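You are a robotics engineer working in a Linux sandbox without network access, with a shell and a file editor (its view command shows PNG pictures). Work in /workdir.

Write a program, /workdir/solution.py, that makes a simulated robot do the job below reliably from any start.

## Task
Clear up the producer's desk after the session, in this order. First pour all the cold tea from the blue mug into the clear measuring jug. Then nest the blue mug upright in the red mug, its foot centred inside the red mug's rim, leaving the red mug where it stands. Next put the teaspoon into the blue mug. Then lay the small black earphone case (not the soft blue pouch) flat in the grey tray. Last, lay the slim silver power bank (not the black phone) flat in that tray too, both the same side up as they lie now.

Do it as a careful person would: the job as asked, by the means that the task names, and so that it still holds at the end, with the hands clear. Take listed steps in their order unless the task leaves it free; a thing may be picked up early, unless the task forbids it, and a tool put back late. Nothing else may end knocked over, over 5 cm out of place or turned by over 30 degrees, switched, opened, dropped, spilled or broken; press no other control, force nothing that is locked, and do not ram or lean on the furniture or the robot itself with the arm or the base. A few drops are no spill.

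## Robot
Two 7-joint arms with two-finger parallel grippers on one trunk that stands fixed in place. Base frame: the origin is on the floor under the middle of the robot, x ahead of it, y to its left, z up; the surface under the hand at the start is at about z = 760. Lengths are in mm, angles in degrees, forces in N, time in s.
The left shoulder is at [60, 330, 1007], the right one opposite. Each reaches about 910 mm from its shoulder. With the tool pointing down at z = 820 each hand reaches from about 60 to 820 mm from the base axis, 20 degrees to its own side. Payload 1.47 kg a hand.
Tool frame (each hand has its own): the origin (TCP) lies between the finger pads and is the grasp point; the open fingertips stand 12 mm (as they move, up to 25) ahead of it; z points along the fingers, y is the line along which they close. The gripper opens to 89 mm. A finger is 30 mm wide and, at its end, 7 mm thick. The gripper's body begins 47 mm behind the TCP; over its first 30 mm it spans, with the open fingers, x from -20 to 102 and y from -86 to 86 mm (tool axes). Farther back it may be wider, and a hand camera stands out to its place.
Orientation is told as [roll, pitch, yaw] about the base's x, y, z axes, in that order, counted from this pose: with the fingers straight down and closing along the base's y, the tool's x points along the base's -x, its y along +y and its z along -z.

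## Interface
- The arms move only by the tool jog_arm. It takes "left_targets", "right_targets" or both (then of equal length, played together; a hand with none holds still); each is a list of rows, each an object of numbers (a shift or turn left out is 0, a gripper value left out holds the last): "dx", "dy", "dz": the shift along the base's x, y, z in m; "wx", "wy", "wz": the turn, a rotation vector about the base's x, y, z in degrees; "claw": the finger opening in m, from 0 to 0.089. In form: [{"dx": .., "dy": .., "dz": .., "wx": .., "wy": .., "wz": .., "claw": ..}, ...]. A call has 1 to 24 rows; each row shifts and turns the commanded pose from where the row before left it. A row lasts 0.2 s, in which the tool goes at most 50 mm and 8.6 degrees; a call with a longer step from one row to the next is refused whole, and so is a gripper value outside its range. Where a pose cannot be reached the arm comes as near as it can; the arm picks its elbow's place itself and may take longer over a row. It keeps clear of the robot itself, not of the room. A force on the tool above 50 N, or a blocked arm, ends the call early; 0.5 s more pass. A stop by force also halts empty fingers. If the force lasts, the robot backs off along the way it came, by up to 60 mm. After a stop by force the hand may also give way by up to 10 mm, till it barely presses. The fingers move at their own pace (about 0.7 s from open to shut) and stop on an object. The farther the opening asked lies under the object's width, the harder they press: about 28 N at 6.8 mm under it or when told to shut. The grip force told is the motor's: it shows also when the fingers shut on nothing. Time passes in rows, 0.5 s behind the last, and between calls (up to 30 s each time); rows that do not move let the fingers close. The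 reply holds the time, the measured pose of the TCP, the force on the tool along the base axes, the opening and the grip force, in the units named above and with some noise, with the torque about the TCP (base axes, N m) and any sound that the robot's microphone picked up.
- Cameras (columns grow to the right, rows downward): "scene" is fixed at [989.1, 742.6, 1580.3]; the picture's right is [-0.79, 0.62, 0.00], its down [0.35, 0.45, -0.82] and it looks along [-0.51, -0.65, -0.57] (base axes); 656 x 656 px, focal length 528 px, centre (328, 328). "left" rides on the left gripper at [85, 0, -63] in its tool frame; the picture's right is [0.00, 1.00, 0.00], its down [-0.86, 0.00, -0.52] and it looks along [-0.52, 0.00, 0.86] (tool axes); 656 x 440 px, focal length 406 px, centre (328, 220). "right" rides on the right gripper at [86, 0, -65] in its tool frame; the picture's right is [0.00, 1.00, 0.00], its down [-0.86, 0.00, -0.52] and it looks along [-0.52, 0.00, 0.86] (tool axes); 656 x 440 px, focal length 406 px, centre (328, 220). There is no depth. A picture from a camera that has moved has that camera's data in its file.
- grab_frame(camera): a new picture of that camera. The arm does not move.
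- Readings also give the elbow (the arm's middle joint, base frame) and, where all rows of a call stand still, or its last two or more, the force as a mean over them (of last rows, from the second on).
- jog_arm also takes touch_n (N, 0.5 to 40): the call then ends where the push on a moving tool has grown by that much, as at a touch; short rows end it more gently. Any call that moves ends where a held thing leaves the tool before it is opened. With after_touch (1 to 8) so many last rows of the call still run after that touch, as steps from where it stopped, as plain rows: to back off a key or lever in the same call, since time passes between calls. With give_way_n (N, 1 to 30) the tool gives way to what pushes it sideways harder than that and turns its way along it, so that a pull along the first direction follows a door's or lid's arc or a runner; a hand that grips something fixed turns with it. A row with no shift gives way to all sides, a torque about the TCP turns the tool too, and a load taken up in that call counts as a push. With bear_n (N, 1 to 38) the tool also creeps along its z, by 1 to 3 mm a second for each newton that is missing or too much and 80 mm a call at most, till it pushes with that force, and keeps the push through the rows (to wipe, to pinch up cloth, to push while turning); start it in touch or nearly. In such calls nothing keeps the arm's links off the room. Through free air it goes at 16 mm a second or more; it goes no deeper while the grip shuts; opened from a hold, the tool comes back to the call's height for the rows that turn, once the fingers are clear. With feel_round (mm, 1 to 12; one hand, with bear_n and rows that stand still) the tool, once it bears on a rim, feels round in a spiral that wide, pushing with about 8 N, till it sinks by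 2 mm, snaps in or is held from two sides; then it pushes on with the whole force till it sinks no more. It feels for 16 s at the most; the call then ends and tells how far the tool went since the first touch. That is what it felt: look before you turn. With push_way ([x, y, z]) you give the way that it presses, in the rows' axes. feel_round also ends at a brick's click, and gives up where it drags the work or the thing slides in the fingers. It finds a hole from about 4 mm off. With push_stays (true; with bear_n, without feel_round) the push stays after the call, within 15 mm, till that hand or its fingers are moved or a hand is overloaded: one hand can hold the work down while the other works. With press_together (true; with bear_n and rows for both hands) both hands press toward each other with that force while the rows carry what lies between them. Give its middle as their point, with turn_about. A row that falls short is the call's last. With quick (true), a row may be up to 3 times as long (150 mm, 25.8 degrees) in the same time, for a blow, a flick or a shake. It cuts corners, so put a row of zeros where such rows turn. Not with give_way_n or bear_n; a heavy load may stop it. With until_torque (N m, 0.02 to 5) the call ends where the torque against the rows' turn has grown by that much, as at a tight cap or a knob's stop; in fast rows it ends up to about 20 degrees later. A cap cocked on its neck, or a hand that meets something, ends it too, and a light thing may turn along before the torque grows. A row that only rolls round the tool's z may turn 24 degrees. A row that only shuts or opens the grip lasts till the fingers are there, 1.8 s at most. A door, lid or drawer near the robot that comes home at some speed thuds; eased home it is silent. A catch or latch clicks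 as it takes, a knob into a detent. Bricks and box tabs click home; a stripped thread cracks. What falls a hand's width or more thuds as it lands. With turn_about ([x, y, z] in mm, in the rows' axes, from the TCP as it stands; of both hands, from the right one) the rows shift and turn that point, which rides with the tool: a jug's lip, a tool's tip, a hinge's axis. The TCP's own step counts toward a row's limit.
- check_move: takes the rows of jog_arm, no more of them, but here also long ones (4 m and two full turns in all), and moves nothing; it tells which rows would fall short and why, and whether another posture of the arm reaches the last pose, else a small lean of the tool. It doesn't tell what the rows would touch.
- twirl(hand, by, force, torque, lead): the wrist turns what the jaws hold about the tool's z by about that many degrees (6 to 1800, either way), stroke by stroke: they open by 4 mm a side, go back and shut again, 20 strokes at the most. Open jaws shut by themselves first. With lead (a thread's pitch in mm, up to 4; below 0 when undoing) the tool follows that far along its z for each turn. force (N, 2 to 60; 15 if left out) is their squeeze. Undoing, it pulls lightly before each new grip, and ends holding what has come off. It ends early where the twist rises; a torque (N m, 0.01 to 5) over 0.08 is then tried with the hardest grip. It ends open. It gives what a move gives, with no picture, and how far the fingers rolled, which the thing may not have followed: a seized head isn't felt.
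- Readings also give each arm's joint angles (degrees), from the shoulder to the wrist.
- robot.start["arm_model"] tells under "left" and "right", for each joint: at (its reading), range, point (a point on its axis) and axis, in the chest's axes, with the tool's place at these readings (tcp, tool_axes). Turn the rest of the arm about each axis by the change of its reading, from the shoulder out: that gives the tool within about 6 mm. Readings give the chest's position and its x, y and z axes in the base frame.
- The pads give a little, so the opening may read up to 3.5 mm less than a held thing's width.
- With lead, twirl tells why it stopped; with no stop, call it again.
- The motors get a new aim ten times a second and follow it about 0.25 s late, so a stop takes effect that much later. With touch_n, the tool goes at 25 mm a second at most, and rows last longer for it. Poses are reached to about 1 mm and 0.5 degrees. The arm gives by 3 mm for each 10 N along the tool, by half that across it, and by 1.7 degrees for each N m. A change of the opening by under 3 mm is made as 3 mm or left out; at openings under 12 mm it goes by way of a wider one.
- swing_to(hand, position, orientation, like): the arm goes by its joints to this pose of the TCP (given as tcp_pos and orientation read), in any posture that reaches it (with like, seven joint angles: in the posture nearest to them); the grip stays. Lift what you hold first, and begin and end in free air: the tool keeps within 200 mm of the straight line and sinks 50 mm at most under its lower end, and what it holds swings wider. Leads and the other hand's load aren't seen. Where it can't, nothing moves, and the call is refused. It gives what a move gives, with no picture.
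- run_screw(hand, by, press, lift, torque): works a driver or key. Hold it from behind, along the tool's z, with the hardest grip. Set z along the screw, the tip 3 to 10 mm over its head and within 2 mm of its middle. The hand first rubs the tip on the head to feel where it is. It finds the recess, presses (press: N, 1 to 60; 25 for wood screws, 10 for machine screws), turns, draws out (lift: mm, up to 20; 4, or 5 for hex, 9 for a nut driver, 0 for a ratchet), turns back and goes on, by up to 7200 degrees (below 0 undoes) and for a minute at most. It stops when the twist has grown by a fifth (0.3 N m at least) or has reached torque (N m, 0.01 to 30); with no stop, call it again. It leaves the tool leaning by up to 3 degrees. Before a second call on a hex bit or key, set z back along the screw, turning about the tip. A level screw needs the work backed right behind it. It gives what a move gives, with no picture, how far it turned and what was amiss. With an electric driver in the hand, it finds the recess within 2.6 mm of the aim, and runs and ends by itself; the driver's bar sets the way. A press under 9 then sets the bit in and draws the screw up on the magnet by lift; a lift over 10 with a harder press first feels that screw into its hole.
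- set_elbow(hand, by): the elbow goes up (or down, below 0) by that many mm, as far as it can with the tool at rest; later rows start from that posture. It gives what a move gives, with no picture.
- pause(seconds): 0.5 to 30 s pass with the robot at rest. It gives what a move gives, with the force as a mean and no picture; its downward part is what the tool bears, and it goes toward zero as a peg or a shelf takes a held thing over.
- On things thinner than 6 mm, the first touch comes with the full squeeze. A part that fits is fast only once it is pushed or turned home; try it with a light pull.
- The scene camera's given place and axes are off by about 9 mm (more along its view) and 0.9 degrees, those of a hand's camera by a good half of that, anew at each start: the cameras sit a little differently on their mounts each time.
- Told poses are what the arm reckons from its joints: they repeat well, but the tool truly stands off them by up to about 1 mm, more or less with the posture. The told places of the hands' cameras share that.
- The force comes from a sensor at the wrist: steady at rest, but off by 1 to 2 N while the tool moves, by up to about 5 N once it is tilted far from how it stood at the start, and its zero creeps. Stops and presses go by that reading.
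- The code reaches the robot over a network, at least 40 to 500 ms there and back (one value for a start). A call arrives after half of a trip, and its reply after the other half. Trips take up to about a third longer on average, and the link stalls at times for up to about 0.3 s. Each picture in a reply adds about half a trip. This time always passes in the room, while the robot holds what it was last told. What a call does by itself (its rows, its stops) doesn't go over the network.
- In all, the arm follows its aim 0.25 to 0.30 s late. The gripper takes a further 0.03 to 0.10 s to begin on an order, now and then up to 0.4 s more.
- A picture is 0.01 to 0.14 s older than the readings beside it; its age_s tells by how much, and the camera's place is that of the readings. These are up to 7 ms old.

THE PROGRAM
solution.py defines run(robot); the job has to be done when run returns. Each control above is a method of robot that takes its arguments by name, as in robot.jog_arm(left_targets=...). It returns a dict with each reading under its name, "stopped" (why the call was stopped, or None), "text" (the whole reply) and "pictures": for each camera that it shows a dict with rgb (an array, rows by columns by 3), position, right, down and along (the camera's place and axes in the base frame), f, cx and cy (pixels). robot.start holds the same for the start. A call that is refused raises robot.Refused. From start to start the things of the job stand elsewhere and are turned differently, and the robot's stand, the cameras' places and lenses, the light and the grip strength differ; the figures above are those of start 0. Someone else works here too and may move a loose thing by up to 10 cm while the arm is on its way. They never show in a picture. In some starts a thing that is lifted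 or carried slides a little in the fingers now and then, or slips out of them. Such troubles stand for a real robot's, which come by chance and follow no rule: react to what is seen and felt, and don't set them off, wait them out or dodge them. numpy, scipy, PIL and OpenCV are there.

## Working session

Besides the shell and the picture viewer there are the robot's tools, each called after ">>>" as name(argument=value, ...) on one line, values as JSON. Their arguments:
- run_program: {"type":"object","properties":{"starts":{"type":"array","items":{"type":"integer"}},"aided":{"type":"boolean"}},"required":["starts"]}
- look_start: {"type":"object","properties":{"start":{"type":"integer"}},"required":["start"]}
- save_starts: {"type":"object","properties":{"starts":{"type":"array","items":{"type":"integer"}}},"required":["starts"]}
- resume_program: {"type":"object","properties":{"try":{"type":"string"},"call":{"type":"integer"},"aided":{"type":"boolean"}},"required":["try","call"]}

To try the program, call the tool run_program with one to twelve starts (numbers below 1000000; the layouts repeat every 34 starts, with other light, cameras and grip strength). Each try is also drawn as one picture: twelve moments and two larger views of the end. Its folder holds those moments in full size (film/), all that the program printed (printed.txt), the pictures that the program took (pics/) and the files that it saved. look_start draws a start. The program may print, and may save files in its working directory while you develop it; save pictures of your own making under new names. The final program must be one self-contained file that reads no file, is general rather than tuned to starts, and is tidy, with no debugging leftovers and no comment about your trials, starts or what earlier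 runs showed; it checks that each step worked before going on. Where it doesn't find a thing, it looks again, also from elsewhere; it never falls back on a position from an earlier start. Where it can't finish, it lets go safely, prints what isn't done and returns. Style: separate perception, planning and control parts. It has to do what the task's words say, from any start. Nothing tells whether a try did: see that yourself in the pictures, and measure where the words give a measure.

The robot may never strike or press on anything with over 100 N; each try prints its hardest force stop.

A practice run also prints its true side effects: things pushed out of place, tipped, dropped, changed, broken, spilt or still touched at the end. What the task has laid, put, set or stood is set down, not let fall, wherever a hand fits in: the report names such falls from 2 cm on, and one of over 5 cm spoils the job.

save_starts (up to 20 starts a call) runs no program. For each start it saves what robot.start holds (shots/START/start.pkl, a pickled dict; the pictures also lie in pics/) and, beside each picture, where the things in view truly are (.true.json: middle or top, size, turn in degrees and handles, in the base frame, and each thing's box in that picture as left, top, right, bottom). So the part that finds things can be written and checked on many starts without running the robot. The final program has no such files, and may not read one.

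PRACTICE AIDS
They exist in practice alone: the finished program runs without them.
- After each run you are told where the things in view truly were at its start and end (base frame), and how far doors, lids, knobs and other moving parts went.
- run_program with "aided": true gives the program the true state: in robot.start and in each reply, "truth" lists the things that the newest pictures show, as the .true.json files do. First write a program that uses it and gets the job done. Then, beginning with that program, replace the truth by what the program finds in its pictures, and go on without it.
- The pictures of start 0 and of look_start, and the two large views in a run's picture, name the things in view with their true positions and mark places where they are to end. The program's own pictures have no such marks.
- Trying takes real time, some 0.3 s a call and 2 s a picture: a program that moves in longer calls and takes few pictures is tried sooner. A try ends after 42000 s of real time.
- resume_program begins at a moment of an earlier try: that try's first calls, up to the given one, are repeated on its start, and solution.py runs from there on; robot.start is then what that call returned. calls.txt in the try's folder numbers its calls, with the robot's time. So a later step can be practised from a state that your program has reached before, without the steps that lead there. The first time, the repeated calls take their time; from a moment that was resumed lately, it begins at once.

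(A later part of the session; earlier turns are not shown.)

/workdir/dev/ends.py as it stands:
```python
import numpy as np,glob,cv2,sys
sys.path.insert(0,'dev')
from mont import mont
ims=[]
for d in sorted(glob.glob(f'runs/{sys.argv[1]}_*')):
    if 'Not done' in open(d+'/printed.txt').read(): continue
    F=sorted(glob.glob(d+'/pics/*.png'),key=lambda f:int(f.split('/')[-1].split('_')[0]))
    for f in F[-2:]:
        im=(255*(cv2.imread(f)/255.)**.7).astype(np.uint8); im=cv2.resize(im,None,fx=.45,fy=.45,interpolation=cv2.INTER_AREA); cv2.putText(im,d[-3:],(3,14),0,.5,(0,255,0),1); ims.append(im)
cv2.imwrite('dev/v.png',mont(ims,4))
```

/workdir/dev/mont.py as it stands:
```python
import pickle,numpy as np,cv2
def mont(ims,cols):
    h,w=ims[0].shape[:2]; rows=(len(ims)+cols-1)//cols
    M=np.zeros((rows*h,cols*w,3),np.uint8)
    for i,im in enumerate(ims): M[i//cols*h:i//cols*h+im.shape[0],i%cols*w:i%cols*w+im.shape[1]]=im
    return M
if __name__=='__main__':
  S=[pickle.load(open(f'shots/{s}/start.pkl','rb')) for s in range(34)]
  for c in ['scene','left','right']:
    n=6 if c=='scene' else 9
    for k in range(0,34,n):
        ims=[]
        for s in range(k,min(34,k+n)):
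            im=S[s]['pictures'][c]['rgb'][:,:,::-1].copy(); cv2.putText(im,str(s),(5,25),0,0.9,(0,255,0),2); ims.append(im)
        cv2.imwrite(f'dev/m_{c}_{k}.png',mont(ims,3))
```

>>> run_program(starts=[134,135,136,137,138,139,140,141,142,143,144,145], aided=false)

```text
start 134: the program ran to its end; ended at 500 s after 269 calls; force stops 0; side effects: none; picture: runs/042_start134/film.png
truly, at the start (base frame, mm): mug middle [380.0, -330.0, 807.0], turned -1.0 degrees; measuring jug middle [638.0, -454.0, 832.0], turned 82.0 degrees; mug middle [667.0, -42.0, 807.0], turned -164.0 degrees; teaspoon middle [535.0, -276.0, 767.0], turned -117.0 degrees; earphone case middle [316.0, 512.0, 809.0], turned 14.0 degrees; drive tray top [430.0, 80.0, 763.0], turned -90.0 degrees; slim power bank middle [558.0, 56.0, 766.0], turned -81.0 degrees
truly, at the end (base frame, mm): mug middle [673.0, -52.0, 898.0], turned -125.0 degrees; measuring jug middle [638.0, -454.0, 832.0], turned 82.0 degrees; mug middle [667.0, -42.0, 807.0], turned -164.0 degrees; teaspoon middle [701.0, -27.0, 923.0], turned -148.0 degrees; earphone case middle [430.0, 19.0, 779.0], turned -180.0 degrees; drive tray top [430.0, 80.0, 763.0], turned -90.0 degrees; slim power bank middle [429.0, 124.0, 770.0], turned -180.0 degrees; right light bar middle [862.0, -442.0, 1091.0], turned -90.0 degrees; soft pouch middle [437.0, 576.0, 809.0]; microphone preamp gain knob middle [801.0, -471.0, 875.0], turned to -0.0 degrees (shut 0.0, open 270.0); mobile phone middle [425.0, 269.0, 764.0], turned -93.0 degrees; microphone preamp low cut selector middle [786.0, -529.0, 875.0], turned to -0.0 degrees (shut 0.0, open 120.0); padded laptop sleeve middle [415.0, 547.0,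 777.0], turned -89.0 degrees
truly, parts that move: microphone preamp gain knob turns from 0 (shut) to 270 (open) degrees: -0 at the start, -0 to -0 on the way, -0 at the end; microphone preamp low cut selector turns from 0 (shut) to 120 (open) degrees: -0 at the start, -0 to -0 on the way, -0 at the end; microphone preamp pad switch turns from -7 (shut) to 7 (open) degrees: -7 at the start, -7 to -7 on the way, -7 at the end; headphone amplifier singer level knob turns from 0 (shut) to 270 (open) degrees: -0 at the start, -0 to -0 on the way, -0 at the end; headphone amplifier drums level knob turns from 0 (shut) to 270 (open) degrees: -0 at the start, -0 to -0 on the way, -0 at the end; headphone amplifier guest level knob turns from 0 (shut) to 270 (open) degrees: -0 at the start, -0 to -0 on the way, -0 at the end; right light bar power key slides from 0 (shut) to 3 (open) mm: -0 at the start, -0 to -0 on the way, -0 at the end; microphone preamp phantom power switch turns from -7 (shut) to 7 (open) degrees: -7 at the start, -7 to -7 on the way, -7 at the end
The desk is cleared.

start 135: the program ran to its end; ended at 594 s after 314 calls; force stops 0; side effects: spilled 4 ml or g; something was spilt; picture: runs/042_start135/film.png
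truly, at the start (base frame, mm): mug middle [499.0, -440.0, 807.0], turned 132.0 degrees; measuring jug middle [685.0, -490.0, 832.0], turned -100.0 degrees; mug middle [761.0, -217.0, 807.0], turned 154.0 degrees; teaspoon middle [458.0, -219.0, 767.0], turned 4.0 degrees; earphone case middle [533.0, 348.0, 809.0], turned -111.0 degrees; drive tray top [530.0, -20.0, 763.0], turned -90.0 degrees; slim power bank middle [758.0, -16.0, 766.0], turned -80.0 degrees
truly, at the end (base frame, mm): mug middle [791.0, -215.0, 899.0], turned 35.0 degrees; measuring jug middle [685.0, -490.0, 832.0], turned -100.0 degrees; mug middle [761.0, -217.0, 807.0], turned 154.0 degrees; teaspoon middle [792.0, -213.0, 921.0], turned -140.0 degrees; earphone case middle [530.0, 31.0, 779.0], turned -180.0 degrees; drive tray top [530.0, -20.0, 763.0], turned -90.0 degrees; slim power bank middle [531.0, -76.0, 770.0], turned 0.0 degrees; soft pouch middle [537.0, 476.0, 809.0]; padded laptop sleeve middle [515.0, 447.0, 777.0], turned -89.0 degrees
truly, parts that move: microphone preamp gain knob turns from 0 (shut) to 270 (open) degrees: -0 at the start, -0 to -0 on the way, -0 at the end; microphone preamp low cut selector turns from 0 (shut) to 120 (open) degrees: -0 at the start, -0 to -0 on the way, -0 at the end; headphone amplifier singer level knob turns from 0 (shut) to 270 (open) degrees: -0 at the start, -0 to -0 on the way, -0 at the end; headphone amplifier drums level knob turns from 0 (shut) to 270 (open) degrees: -0 at the start, -0 to -0 on the way, -0 at the end; headphone amplifier guest level knob turns from 0 (shut) to 270 (open) degrees: -0 at the start, -0 to -0 on the way, -0 at the end; microphone preamp pad switch turns from -7 (shut) to 7 (open) degrees: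 -7 at the start, -7 to -7 on the way, -7 at the end; keyboard tray slides from 0 (shut) to 170 (open) mm: 0 at the start, 0 to 0 on the way, 0 at the end; left light bar power key slides from 0 (shut) to 3 (open) mm: -0 at the start, -0 to -0 on the way, -0 at the end
Setback: the blue mug left the fingers
The desk is cleared.

start 136: the program ran to its end; ended at 435 s after 295 calls; force stops 0; side effects: none; picture: runs/042_start136/film.png
truly, at the start (base frame, mm): mug middle [436.0, -341.0, 807.0], turned 61.0 degrees; measuring jug middle [712.0, -440.0, 832.0], turned 27.0 degrees; mug middle [694.0, -63.0, 807.0], turned 149.0 degrees; teaspoon middle [528.0, -143.0, 767.0], turned -75.0 degrees; earphone case middle [491.0, 459.0, 809.0], turned -74.0 degrees; drive tray top [480.0, 80.0, 763.0], turned -90.0 degrees; slim power bank middle [613.0, 70.0, 766.0], turned 167.0 degrees
truly, at the end (base frame, mm): mug middle [691.0, -68.0, 898.0], turned 168.0 degrees; measuring jug middle [712.0, -440.0, 832.0], turned 27.0 degrees; mug middle [694.0, -63.0, 807.0], turned 149.0 degrees; teaspoon middle [715.0, -53.0, 921.0], turned -146.0 degrees; earphone case middle [478.0, 17.0, 779.0], turned 179.0 degrees; drive tray top [480.0, 80.0, 763.0], turned -90.0 degrees; slim power bank middle [480.0, 125.0, 770.0], turned 179.0 degrees; right light bar middle [912.0, -442.0, 1091.0], turned -90.0 degrees; soft pouch middle [487.0, 576.0, 809.0]; mobile phone middle [475.0, 269.0, 764.0], turned -93.0 degrees; padded laptop sleeve middle [465.0, 547.0, 777.0], turned -89.0 degrees
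truly, parts that move: microphone preamp gain knob turns from 0 (shut) to 270 (open) degrees: -0 at the start, -0 to -0 on the way, -0 at the end; microphone preamp low cut selector turns from 0 (shut) to 120 (open) degrees: -0 at the start, -0 to -0 on the way, -0 at the end; microphone preamp pad switch turns from -7 (shut) to 7 (open) degrees: -7 at the start, -7 to -7 on the way, -7 at the end; headphone amplifier singer level knob turns from 0 (shut) to 270 (open) degrees: -0 at the start, -0 to -0 on the way, -0 at the end; headphone amplifier drums level knob turns from 0 (shut) to 270 (open) degrees: -0 at the start, -0 to -0 on the way, -0 at the end; headphone amplifier guest level knob turns from 0 (shut) to 270 (open) degrees: -0 at the start, -0 to -0 on the way, -0 at the end; wide screen power key slides from 0 (shut) to 3 (open) mm: -0 at the start, -0 to -0 on the way, -0 at the end; left light bar power key slides from 0 (shut) to 3 (open) mm: -0 at the start, -0 to -0 on the way, -0 at the end
Setback: the teaspoon is not where it was expected
The desk is cleared.

start 137: the program ran to its end; ended at 459 s after 266 calls; force stops 0; side effects: none; picture: runs/042_start137/film.png
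truly, at the start (base frame, mm): mug middle [403.0, -448.0, 807.0], turned 119.0 degrees; measuring jug middle [649.0, -563.0, 832.0], turned 141.0 degrees; mug middle [775.0, -160.0, 807.0], turned -83.0 degrees; teaspoon middle [483.0, -230.0, 767.0], turned 173.0 degrees; earphone case middle [415.0, 358.0, 809.0], turned -87.0 degrees; drive tray top [480.0, -20.0, 763.0], turned -90.0 degrees; slim power bank middle [777.0, 34.0, 766.0], turned 93.0 degrees; drive tray middle [480.0, -20.0, 772.0], turned -90.0 degrees; mobile phone middle [475.0, 169.0, 764.0], turned -93.0 degrees
truly, at the end (base frame, mm): mug middle [758.0, -152.0, 899.0], turned -147.0 degrees; measuring jug middle [649.0, -563.0, 832.0], turned 141.0 degrees; mug middle [775.0, -160.0, 807.0], turned -83.0 degrees; teaspoon middle [786.0, -130.0, 921.0], turned -135.0 degrees; earphone case middle [482.0, -81.0, 779.0], turned 179.0 degrees; drive tray top [480.0, -20.0, 763.0], turned -90.0 degrees; slim power bank middle [482.0, 25.0, 770.0], turned 0.0 degrees; soft pouch middle [487.0, 476.0, 809.0]; padded laptop sleeve middle [465.0, 447.0, 777.0], turned -89.0 degrees; right light bar middle [912.0, -542.0, 1091.0], turned -90.0 degrees
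truly, parts that move: right light bar power key slides from 0 (shut) to 3 (open) mm: -0 at the start, -0 to -0 on the way, -0 at the end; headphone amplifier singer level knob turns from 0 (shut) to 270 (open) degrees: -0 at the start, -0 to -0 on the way, -0 at the end; microphone preamp gain knob turns from 0 (shut) to 270 (open) degrees: -0 at the start, -0 to -0 on the way, -0 at the end; microphone preamp low cut selector turns from 0 (shut) to 120 (open) degrees: -0 at the start, -0 to -0 on the way, -0 at the end; microphone preamp pad switch turns from -7 (shut) to 7 (open) degrees: -7 at the start, -7 to -7 on the way, -7 at the end; headphone amplifier drums level knob turns from 0 (shut) to 270 (open) degrees: -0 at the start, -0 to -0 on the way, -0 at the end; headphone amplifier guest level knob turns from 0 (shut) to 270 (open) degrees: -0 at the start, -0 to -0 on the way, -0 at the end; wide screen power key slides from 0 (shut) to 3 (open) mm: -0 at the start, -0 to -0 on the way, -0 at the end
The desk is cleared.

start 138: the program ran to its end; ended at 419 s after 289 calls; force stops 0; side effects: none; picture: runs/042_start138/film.png
truly, at the start (base frame, mm): mug middle [425.0, -307.0, 807.0], turned -55.0 degrees; measuring jug middle [496.0, -547.0, 832.0], turned 2.0 degrees; mug middle [716.0, -105.0, 807.0], turned 175.0 degrees; teaspoon middle [433.0, -189.0, 767.0], turned -168.0 degrees; earphone case middle [442.0, 354.0, 809.0], turned 107.0 degrees; drive tray top [430.0, -20.0, 763.0], turned -90.0 degrees; slim power bank middle [743.0, 43.0, 766.0], turned 177.0 degrees; mobile phone middle [425.0, 169.0, 764.0], turned -93.0 degrees; drive tray middle [430.0, -20.0, 772.0], turned -90.0 degrees
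truly, at the end (base frame, mm): mug middle [722.0, -120.0, 899.0], turned -131.0 degrees; measuring jug middle [495.0, -547.0, 832.0], turned 2.0 degrees; mug middle [716.0, -105.0, 807.0], turned 175.0 degrees; teaspoon middle [751.0, -97.0, 921.0], turned -151.0 degrees; earphone case middle [430.0, -83.0, 779.0], turned 1.0 degrees; drive tray top [430.0, -20.0, 763.0], turned -90.0 degrees; slim power bank middle [430.0, 24.0, 770.0], turned -180.0 degrees; soft pouch middle [437.0, 476.0, 809.0]; padded laptop sleeve middle [415.0, 447.0, 777.0], turned -89.0 degrees
truly, parts that move: headphone amplifier singer level knob turns from 0 (shut) to 270 (open) degrees: -0 at the start, -0 to -0 on the way, -0 at the end; headphone amplifier drums level knob turns from 0 (shut) to 270 (open) degrees: -0 at the start, -0 to -0 on the way, -0 at the end; right light bar power key slides from 0 (shut) to 3 (open) mm: -0 at the start, -0 to -0 on the way, -0 at the end; microphone preamp gain knob turns from 0 (shut) to 270 (open) degrees: -0 at the start, -0 to -0 on the way, -0 at the end; microphone preamp low cut selector turns from 0 (shut) to 120 (open) degrees: -0 at the start, -0 to -0 on the way, -0 at the end; microphone preamp pad switch turns from -7 (shut) to 7 (open) degrees: -7 at the start, -7 to -7 on the way, -7 at the end
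The desk is cleared.

start 139: the program ran to its end; ended at 480 s after 282 calls; force stops 0; side effects: none; picture: runs/042_start139/film.png
truly, at the start (base frame, mm): mug middle [395.0, -440.0, 807.0], turned -4.0 degrees; measuring jug middle [718.0, -428.0, 832.0], turned 155.0 degrees; mug middle [661.0, -242.0, 807.0], turned 85.0 degrees; teaspoon middle [451.0, -311.0, 767.0], turned -131.0 degrees; earphone case middle [472.0, 361.0, 809.0], turned -112.0 degrees; drive tray top [480.0, -20.0, 763.0], turned -90.0 degrees; slim power bank middle [623.0, -93.0, 766.0], turned 8.0 degrees
truly, at the end (base frame, mm): mug middle [673.0, -273.0, 899.0], turned -44.0 degrees; measuring jug middle [718.0, -428.0, 832.0], turned 155.0 degrees; mug middle [661.0, -242.0, 807.0], turned 85.0 degrees; teaspoon middle [679.0, -260.0, 921.0], turned 177.0 degrees; earphone case middle [481.0, -81.0, 779.0], turned -180.0 degrees; drive tray top [480.0, -20.0, 763.0], turned -90.0 degrees; slim power bank middle [481.0, 23.0, 770.0], turned 0.0 degrees; soft pouch middle [487.0, 476.0, 809.0]; padded laptop sleeve middle [465.0, 447.0, 777.0], turned -89.0 degrees; right light bar middle [912.0, -542.0, 1091.0], turned -90.0 degrees
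truly, parts that move: microphone preamp gain knob turns from 0 (shut) to 270 (open) degrees: -0 at the start, -0 to -0 on the way, -0 at the end; headphone amplifier singer level knob turns from 0 (shut) to 270 (open) degrees: -0 at the start, -0 to -0 on the way, -0 at the end; microphone preamp low cut selector turns from 0 (shut) to 120 (open) degrees: -0 at the start, -0 to -0 on the way, -0 at the end; microphone preamp pad switch turns from -7 (shut) to 7 (open) degrees: -7 at the start, -7 to -7 on the way, -7 at the end; headphone amplifier drums level knob turns from 0 (shut) to 270 (open) degrees: -0 at the start, -0 to -0 on the way, -0 at the end; headphone amplifier guest level knob turns from 0 (shut) to 270 (open) degrees: -0 at the start, -0 to -0 on the way, -0 at the end; left light bar power key slides from 0 (shut) to 3 (open) mm: -0 at the start, -0 to -0 on the way, -0 at the end
The desk is cleared.

start 140: the program ran to its end; ended at 478 s after 257 calls; force stops 0; side effects: none; picture: runs/042_start140/film.png
truly, at the start (base frame, mm): mug middle [477.0, -362.0, 807.0], turned 59.0 degrees; measuring jug middle [688.0, -256.0, 832.0], turned -96.0 degrees; mug middle [634.0, -74.0, 807.0], turned -85.0 degrees; teaspoon middle [301.0, -80.0, 767.0], turned -80.0 degrees; earphone case middle [312.0, 460.0, 809.0], turned -13.0 degrees; drive tray top [430.0, 80.0, 763.0], turned -90.0 degrees; slim power bank middle [700.0, 102.0, 766.0], turned -3.0 degrees
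truly, at the end (base frame, mm): mug middle [615.0, -53.0, 899.0], turned 169.0 degrees; measuring jug middle [688.0, -256.0, 832.0], turned -96.0 degrees; mug middle [634.0, -74.0, 807.0], turned -86.0 degrees; teaspoon middle [648.0, -44.0, 921.0], turned -144.0 degrees; earphone case middle [431.0, 21.0, 779.0], turned -180.0 degrees; drive tray top [430.0, 80.0, 763.0], turned -90.0 degrees; slim power bank middle [432.0, 135.0, 770.0], turned 0.0 degrees; soft pouch middle [437.0, 576.0, 809.0]; microphone preamp gain knob middle [801.0, -471.0, 875.0], turned to -0.0 degrees (shut 0.0, open 270.0); mobile phone middle [425.0, 269.0, 764.0], turned -93.0 degrees; padded laptop sleeve middle [415.0, 547.0, 777.0], turned -89.0 degrees
truly, parts that move: microphone preamp gain knob turns from 0 (shut) to 270 (open) degrees: -0 at the start, -0 to -0 on the way, -0 at the end; microphone preamp pad switch turns from -7 (shut) to 7 (open) degrees: -7 at the start, -7 to -7 on the way, -7 at the end; headphone amplifier singer level knob turns from 0 (shut) to 270 (open) degrees: -0 at the start, -0 to -0 on the way, -0 at the end; headphone amplifier drums level knob turns from 0 (shut) to 270 (open) degrees: -0 at the start, -0 to -0 on the way, -0 at the end; headphone amplifier guest level knob turns from 0 (shut) to 270 (open) degrees: -0 at the start, -0 to -0 on the way, -0 at the end; right light bar power key slides from 0 (shut) to 3 (open) mm: -0 at the start, -0 to -0 on the way, -0 at the end; microphone preamp low cut selector turns from 0 (shut) to 120 (open) degrees: -0 at the start, -0 to -0 on the way, -0 at the end; left light bar power key slides from 0 (shut) to 3 (open) mm: -0 at the start, -0 to -0 on the way, -0 at the end
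The desk is cleared.

start 141: the program ran to its end; ended at 551 s after 302 calls; force stops 0; side effects: none; picture: runs/042_start141/film.png
truly, at the start (base frame, mm): mug middle [517.0, -364.0, 807.0], turned 126.0 degrees; measuring jug middle [722.0, -301.0, 832.0], turned 62.0 degrees; mug middle [526.0, -156.0, 807.0], turned -71.0 degrees; teaspoon middle [387.0, -159.0, 767.0], turned 42.0 degrees; earphone case middle [429.0, 469.0, 809.0], turned -9.0 degrees; drive tray top [480.0, 80.0, 763.0], turned -90.0 degrees; slim power bank middle [713.0, -53.0, 766.0], turned -148.0 degrees
truly, at the end (base frame, mm): mug middle [528.0, -123.0, 899.0], turned 63.0 degrees; measuring jug middle [722.0, -301.0, 832.0], turned 62.0 degrees; mug middle [526.0, -156.0, 807.0], turned -71.0 degrees; teaspoon middle [531.0, -154.0, 921.0], turned 123.0 degrees; earphone case middle [482.0, 21.0, 779.0], turned -180.0 degrees; drive tray top [480.0, 80.0, 763.0], turned -90.0 degrees; slim power bank middle [482.0, 136.0, 770.0], turned 179.0 degrees; right light bar middle [912.0, -442.0, 1091.0], turned -90.0 degrees; soft pouch middle [487.0, 576.0, 809.0]; mobile phone middle [475.0, 269.0, 764.0], turned -93.0 degrees; padded laptop sleeve middle [465.0, 547.0, 777.0], turned -89.0 degrees
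truly, parts that move: headphone amplifier singer level knob turns from 0 (shut) to 270 (open) degrees: -0 at the start, -0 to -0 on the way, -0 at the end; headphone amplifier drums level knob turns from 0 (shut) to 270 (open) degrees: -0 at the start, -0 to -0 on the way, -0 at the end; headphone amplifier guest level knob turns from 0 (shut) to 270 (open) degrees: -0 at the start, -0 to -0 on the way, -0 at the end; microphone preamp gain knob turns from 0 (shut) to 270 (open) degrees: -0 at the start, -0 to -0 on the way, -0 at the end; microphone preamp low cut selector turns from 0 (shut) to 120 (open) degrees: -0 at the start, -0 to -0 on the way, -0 at the end; microphone preamp pad switch turns from -7 (shut) to 7 (open) degrees: -7 at the start, -7 to -7 on the way, -7 at the end; keyboard tray slides from 0 (shut) to 170 (open) mm: 0 at the start, 0 to 0 on the way, 0 at the end; left light bar power key slides from 0 (shut) to 3 (open) mm: -0 at the start, -0 to -0 on the way, -0 at the end
The desk is cleared.

start 142: the program ran to its end; ended at 450 s after 313 calls; force stops 0; side effects: none; picture: runs/042_start142/film.png
truly, at the start (base frame, mm): mug middle [373.0, -307.0, 807.0], turned -136.0 degrees; measuring jug middle [576.0, -391.0, 832.0], turned -77.0 degrees; mug middle [572.0, -92.0, 807.0], turned 168.0 degrees; teaspoon middle [382.0, -183.0, 767.0], turned -155.0 degrees; earphone case middle [387.0, 454.0, 809.0], turned -152.0 degrees; drive tray top [430.0, 80.0, 763.0], turned -90.0 degrees; slim power bank middle [571.0, 62.0, 766.0], turned 121.0 degrees
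truly, at the end (base frame, mm): mug middle [608.0, -101.0, 899.0], turned -15.0 degrees; measuring jug middle [576.0, -391.0, 832.0], turned -77.0 degrees; mug middle [572.0, -92.0, 807.0], turned 168.0 degrees; teaspoon middle [610.0, -97.0, 921.0], turned 173.0 degrees; earphone case middle [432.0, 19.0, 779.0], turned -180.0 degrees; drive tray top [430.0, 80.0, 763.0], turned -90.0 degrees; slim power bank middle [430.0, 125.0, 770.0], turned 0.0 degrees; soft pouch middle [437.0, 576.0, 809.0]; mobile phone middle [425.0, 269.0, 764.0], turned -93.0 degrees; microphone preamp low cut selector middle [786.0, -528.0, 875.0], turned to -0.0 degrees (shut 0.0, open 120.0); padded laptop sleeve middle [415.0, 547.0, 777.0], turned -89.0 degrees
truly, parts that move: microphone preamp low cut selector turns from 0 (shut) to 120 (open) degrees: -0 at the start, -0 to -0 on the way, -0 at the end; microphone preamp pad switch turns from -7 (shut) to 7 (open) degrees: -7 at the start, -7 to -7 on the way, -7 at the end; headphone amplifier singer level knob turns from 0 (shut) to 270 (open) degrees: -0 at the start, -0 to -0 on the way, -0 at the end; headphone amplifier drums level knob turns from 0 (shut) to 270 (open) degrees: -0 at the start, -0 to -0 on the way, -0 at the end; headphone amplifier guest level knob turns from 0 (shut) to 270 (open) degrees: -0 at the start, -0 to -0 on the way, -0 at the end; right light bar power key slides from 0 (shut) to 3 (open) mm: -0 at the start, -0 to -0 on the way, -0 at the end; microphone preamp gain knob turns from 0 (shut) to 270 (open) degrees: -0 at the start, -0 to -0 on the way, -0 at the end; microphone preamp phantom power switch turns from -7 (shut) to 7 (open) degrees: -7 at the start, -7 to -7 on the way, -7 at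 the end
Setback: the teaspoon is not where it was expected
The desk is cleared.

start 143: the program ran to its end; ended at 490 s after 299 calls; force stops 0; side effects: none; picture: runs/042_start143/film.png
truly, at the start (base frame, mm): mug middle [511.0, -413.0, 807.0], turned -89.0 degrees; measuring jug middle [671.0, -359.0, 832.0], turned -113.0 degrees; mug middle [718.0, -86.0, 807.0], turned -58.0 degrees; teaspoon middle [461.0, -103.0, 767.0], turned 170.0 degrees; earphone case middle [407.0, 458.0, 809.0], turned -45.0 degrees; drive tray top [530.0, 80.0, 763.0], turned -90.0 degrees; slim power bank middle [680.0, 63.0, 766.0], turned 170.0 degrees
truly, at the end (base frame, mm): mug middle [699.0, -86.0, 899.0], turned -121.0 degrees; measuring jug middle [671.0, -359.0, 832.0], turned -113.0 degrees; mug middle [718.0, -86.0, 807.0], turned -58.0 degrees; teaspoon middle [723.0, -82.0, 922.0], turned 175.0 degrees; earphone case middle [530.0, 17.0, 779.0], turned 180.0 degrees; drive tray top [530.0, 80.0, 763.0], turned -90.0 degrees; slim power bank middle [530.0, 126.0, 770.0], turned -180.0 degrees; soft pouch middle [537.0, 576.0, 809.0]; mobile phone middle [525.0, 269.0, 764.0], turned -93.0 degrees
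truly, parts that move: microphone preamp gain knob turns from 0 (shut) to 270 (open) degrees: -0 at the start, -0 to -0 on the way, -0 at the end; microphone preamp low cut selector turns from 0 (shut) to 120 (open) degrees: -0 at the start, -0 to -0 on the way, -0 at the end; headphone amplifier singer level knob turns from 0 (shut) to 270 (open) degrees: -0 at the start, -0 to -0 on the way, -0 at the end; headphone amplifier drums level knob turns from 0 (shut) to 270 (open) degrees: -0 at the start, -0 to -0 on the way, -0 at the end; headphone amplifier guest level knob turns from 0 (shut) to 270 (open) degrees: -0 at the start, -0 to -0 on the way, -0 at the end; microphone preamp pad switch turns from -7 (shut) to 7 (open) degrees: -7 at the start, -7 to -7 on the way, -7 at the end; left light bar power key slides from 0 (shut) to 3 (open) mm: -0 at the start, -0 to -0 on the way, -0 at the end
Setback: the teaspoon is not where it was expected
The desk is cleared.

start 144: the program ran to its end; ended at 398 s after 278 calls; force stops 0; side effects: none; picture: runs/042_start144/film.png
truly, at the start (base frame, mm): mug middle [497.0, -487.0, 807.0], turned -5.0 degrees; measuring jug middle [567.0, -319.0, 832.0], turned 176.0 degrees; mug middle [730.0, -306.0, 807.0], turned -79.0 degrees; teaspoon middle [378.0, -305.0, 767.0], turned -124.0 degrees; earphone case middle [353.0, 419.0, 809.0], turned -94.0 degrees; drive tray top [480.0, -20.0, 763.0], turned -90.0 degrees; slim power bank middle [737.0, -95.0, 766.0], turned 110.0 degrees
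truly, at the end (base frame, mm): mug middle [740.0, -300.0, 899.0], turned -43.0 degrees; measuring jug middle [567.0, -319.0, 832.0], turned 176.0 degrees; mug middle [730.0, -306.0, 807.0], turned -79.0 degrees; teaspoon middle [747.0, -290.0, 921.0], turned 174.0 degrees; earphone case middle [482.0, -80.0, 779.0], turned -180.0 degrees; drive tray top [480.0, -20.0, 763.0], turned -90.0 degrees; slim power bank middle [481.0, 27.0, 770.0], turned 180.0 degrees; soft pouch middle [487.0, 476.0, 809.0]; padded laptop sleeve middle [465.0, 447.0, 777.0], turned -89.0 degrees
truly, parts that move: headphone amplifier singer level knob turns from 0 (shut) to 270 (open) degrees: -0 at the start, -0 to -0 on the way, -0 at the end; microphone preamp gain knob turns from 0 (shut) to 270 (open) degrees: -0 at the start, -0 to -0 on the way, -0 at the end; microphone preamp low cut selector turns from 0 (shut) to 120 (open) degrees: -0 at the start, -0 to -0 on the way, -0 at the end; microphone preamp pad switch turns from -7 (shut) to 7 (open) degrees: -7 at the start, -7 to -7 on the way, -7 at the end
The desk is cleared.

start 145: the program ran to its end; ended at 419 s after 267 calls; force stops 0; side effects: none; picture: runs/042_start145/film.png
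truly, at the start (base frame, mm): mug middle [556.0, -265.0, 807.0], turned -98.0 degrees; measuring jug middle [725.0, -523.0, 832.0], turned -94.0 degrees; mug middle [729.0, -285.0, 807.0], turned -97.0 degrees; teaspoon middle [452.0, -313.0, 767.0], turned 109.0 degrees; earphone case middle [396.0, 414.0, 809.0], turned -172.0 degrees; drive tray top [530.0, 30.0, 763.0], turned -90.0 degrees; slim power bank middle [681.0, 43.0, 766.0], turned 82.0 degrees; drive tray middle [530.0, 30.0, 772.0], turned -90.0 degrees
truly, at the end (base frame, mm): mug middle [746.0, -278.0, 899.0], turned -36.0 degrees; measuring jug middle [725.0, -523.0, 832.0], turned -94.0 degrees; mug middle [729.0, -285.0, 807.0], turned -97.0 degrees; teaspoon middle [750.0, -262.0, 921.0], turned -164.0 degrees; earphone case middle [530.0, -32.0, 779.0], turned 0.0 degrees; drive tray top [530.0, 30.0, 763.0], turned -90.0 degrees; slim power bank middle [530.0, 75.0, 770.0], turned 0.0 degrees; soft pouch middle [537.0, 526.0, 809.0]; padded laptop sleeve middle [515.0, 497.0, 777.0], turned -89.0 degrees
truly, parts that move: headphone amplifier singer level knob turns from 0 (shut) to 270 (open) degrees: -0 at the start, -0 to -0 on the way, -0 at the end; microphone preamp gain knob turns from 0 (shut) to 270 (open) degrees: -0 at the start, -0 to -0 on the way, -0 at the end; microphone preamp low cut selector turns from 0 (shut) to 120 (open) degrees: -0 at the start, -0 to -0 on the way, -0 at the end; microphone preamp pad switch turns from -7 (shut) to 7 (open) degrees: -7 at the start, -7 to -7 on the way, -7 at the end; headphone amplifier drums level knob turns from 0 (shut) to 270 (open) degrees: -0 at the start, -0 to -0 on the way, -0 at the end; headphone amplifier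 guest level knob turns from 0 (shut) to 270 (open) degrees: -0 at the start, -0 to -0 on the way, -0 at the end; left light bar power key slides from 0 (shut) to 3 (open) mm: -0 at the start, -0 to -0 on the way, -0 at the end
The desk is cleared.
```

```bash
cd /workdir; export OMP_NUM_THREADS=1; python - <<'EOF'
import numpy as np
D={134:((673,-52,-125),(667,-42,-164)),135:((791,-215,35),(761,-217,154)),136:((691,-68,168),(694,-63,149)),137:((758,-152,-147),(775,-160,-83)),138:((722,-120,-131),(716,-105,175)),139:((673,-273,-44),(661,-242,85)),140:((615,-53,169),(634,-74,-86)),141:((528,-123,63),(526,-156,-71)),142:((608,-101,-15),(572,-92,168)),143:((699,-86,-121),(718,-86,-58)),144:((740,-300,-43),(730,-306,-79)),145:((746,-278,-36),(729,-285,-97))}
ax=lambda m:np.array(m[:2])-18.3*np.array([np.cos(np.radians(m[2])),np.sin(np.radians(m[2]))])
print({k:round(float(np.linalg.norm(ax(b)-ax(r))),1) for k,(b,r) in D.items()})
EOF
python dev/ends.py 042; sed -n 40,90p runs/042_start135/calls.txt | tr '\n' ';'; ls runs/042_start135/pics | tr '\n' ' '
```

```text
{134: 1.1, 135: 1.5, 136: 1.0, 137: 0.6, 138: 0.5, 139: 0.4, 140: 0.8, 141: 0.7, 142: 0.6, 143: 0.2, 144: 0.5, 145: 0.4}
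40 85.0 s grab_frame;41 88.0 s jog_arm;42 89.3 s set_elbow;43 91.2 s jog_arm;44 92.5 s set_elbow;45 93.9 s pause;46 94.5 s grab_frame;47 97.5 s jog_arm;48 98.8 s set_elbow;49 100.4 s jog_arm;50 102.0 s set_elbow;51 103.4 s pause;52 103.9 s grab_frame;53 109.7 s jog_arm;54 111.2 s set_elbow;55 113.8 s jog_arm;56 115.5 s set_elbow;57 116.9 s jog_arm;58 118.2 s set_elbow;59 124.3 s swing_to;60 127.1 s jog_arm;61 128.4 s set_elbow;62 129.9 s jog_arm;63 131.2 s set_elbow;64 132.6 s pause;65 133.1 s grab_frame;66 136.1 s jog_arm;67 138.1 s jog_arm;68 139.5 s pause;69 139.9 s grab_frame;70 143.0 s jog_arm;71 144.4 s set_elbow;72 146.0 s jog_arm;73 147.3 s set_elbow;74 148.8 s pause;75 149.2 s grab_frame;76 166.1 s jog_arm;77 167.9 s jog_arm;78 169.3 s pause;79 169.8 s grab_frame;80 173.7 s check_move;81 174.8 s jog_arm;82 177.1 s jog_arm;83 178.8 s set_elbow;84 180.3 s pause;85 180.7 s grab_frame;86 182.8 s jog_arm;87 184.1 s set_elbow;88 185.2 s jog_arm;89 186.4 s set_elbow;90 187.8 s pause;000_left.json 000_left.png 000_right.json 000_right.png 000_scene.json 000_scene.png 005_left.json 005_left.png 009_left.json 009_left.png 014_left.json 014_left.png 019_left.json 019_left.png 024_left.json 024_left.png 029_right.json 029_right.png 033_right.json 033_right.png 038_right.json 038_right.png 044_right.json 044_right.png 051_left.json 051_left.png 058_left.json 058_left.png 066_left.json 066_left.png 083_right.json 083_right.png 088_right.json 088_right.png 095_right.json 095_right.png 100_right.json 100_right.png 107_right.json 107_right.png 114_right.json 114_right.png 123_right.json 123_right.png 133_right.json 133_right.png 139_right.json 139_right.png 144_right.json 144_right.png 152_right.json 152_right.png 162_right.json 162_right.png 168_right.json 168_right.png 181_right.json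 181_right.png 188_right.json 188_right.png 194_right.json 194_right.png 223_right.json 223_right.png 231_right.json 231_right.png 234_right.json 234_right.png 242_right.json 242_right.png 246_right.json 246_right.png 269_right.json 269_right.png 274_left.json 274_left.png 279_left.json 279_left.png 283_left.json 283_left.png 292_left.json 292_left.png 304_left.json 304_left.png 308_right.json 308_right.png 315_right.json 315_right.png 318_right.json 318_right.png 331_right.json 331_right.png 346_right.json 346_right.png 348_right.json 348_right.png 354_right.json 354_right.png 357_right.json 357_right.png 
```

View /workdir/dev/v.png

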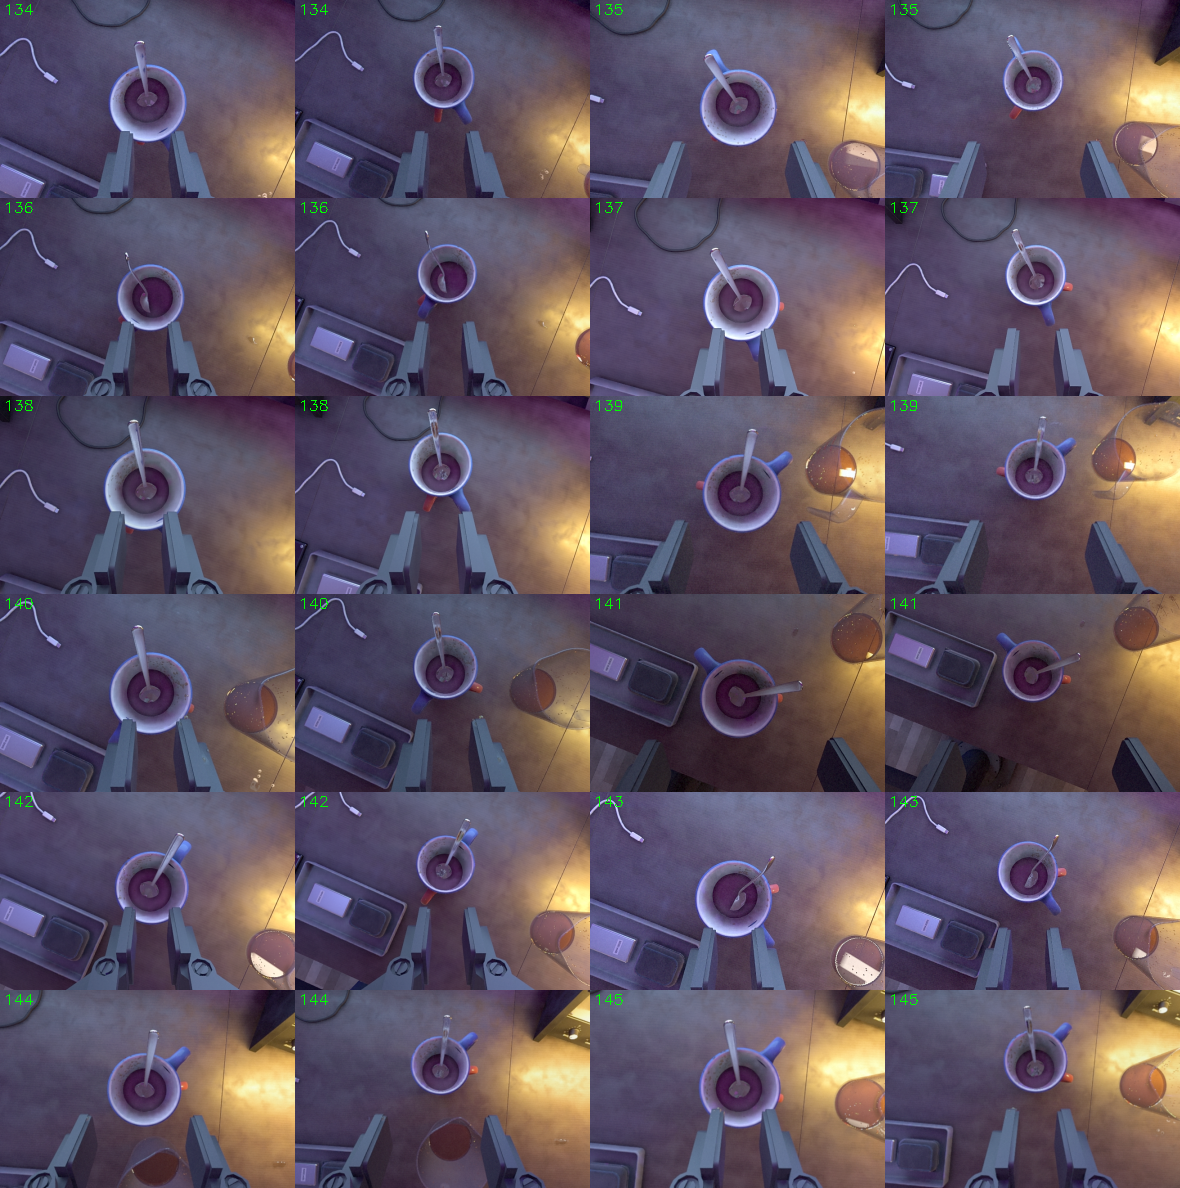

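View /workdir/runs/042_start135/film.png

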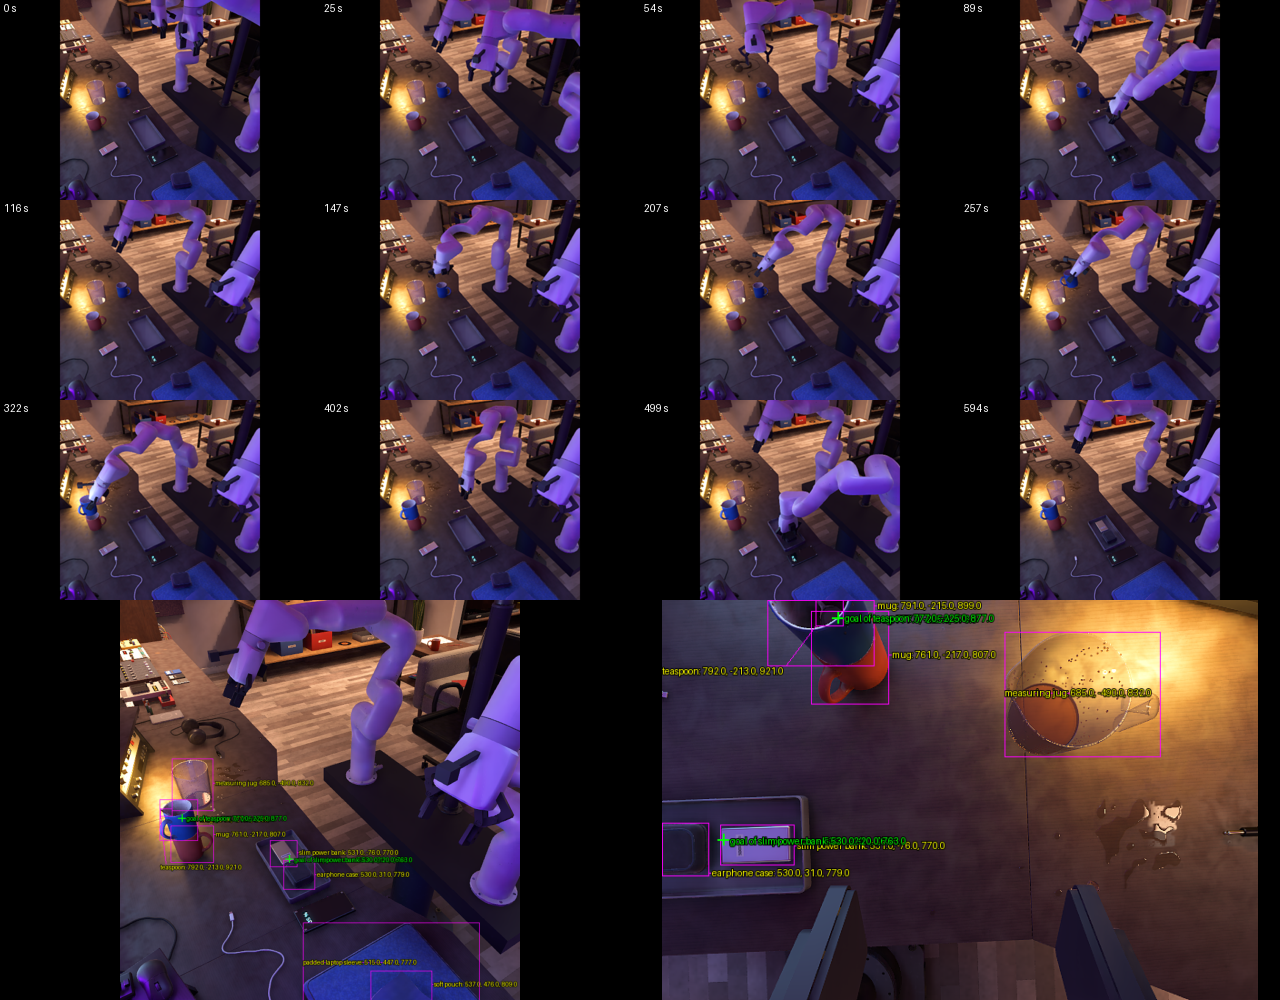

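```bash
cd /workdir; sed -n 90,150p runs/042_start135/calls.txt | tr '\n' ';'; python - <<'EOF'
import sys,cv2,numpy as np; sys.path.insert(0,'dev')
from mont import mont
ims=[]
for n in (100,107,114,123,133,139,144,152,162,168,181,188):
    im=(255*(cv2.imread(f'runs/042_start135/pics/{n:03d}_right.png')/255.)**.7).astype(np.uint8); im=cv2.resize(im,None,fx=.45,fy=.45,interpolation=cv2.INTER_AREA); cv2.putText(im,str(n),(3,14),0,.5,(0,255,0),1); ims.append(im)
cv2.imwrite('dev/v2.png',mont(ims,4))
EOF
```

```text
90 187.8 s pause;91 188.2 s grab_frame;92 189.8 s jog_arm;93 190.9 s jog_arm;94 195.3 s jog_arm;95 197.0 s jog_arm;96 198.4 s pause;97 200.2 s jog_arm;98 201.6 s pause;99 202.1 s grab_frame;100 203.0 s check_move;101 205.4 s jog_arm;102 206.8 s jog_arm;103 209.3 s jog_arm;104 211.9 s jog_arm;105 214.3 s jog_arm;106 216.0 s set_elbow;107 217.4 s pause;108 217.9 s grab_frame;109 221.7 s check_move;110 223.0 s jog_arm;111 225.4 s jog_arm;112 227.0 s pause;113 227.3 s grab_frame;114 229.4 s jog_arm;115 230.6 s jog_arm;116 232.1 s pause;117 232.5 s grab_frame;118 234.0 s jog_arm;119 238.3 s jog_arm;120 240.0 s jog_arm;121 241.5 s pause;122 243.3 s jog_arm;123 244.8 s pause;124 245.2 s grab_frame;125 246.0 s check_move;126 249.1 s jog_arm;127 253.2 s jog_arm;128 257.4 s jog_arm;129 258.8 s set_elbow;130 261.8 s jog_arm;131 263.2 s set_elbow;132 264.7 s pause;133 265.1 s grab_frame;134 266.0 s check_move;135 269.7 s jog_arm;136 271.2 s set_elbow;137 272.7 s pause;138 273.2 s grab_frame;139 274.0 s check_move;140 276.2 s jog_arm;141 277.4 s set_elbow;142 281.1 s jog_arm;143 286.8 s jog_arm;144 292.4 s jog_arm;145 296.4 s pause;146 300.4 s jog_arm;147 304.5 s jog_arm;148 306.0 s pause;149 306.4 s grab_frame;150 307.2 s check_move;
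```

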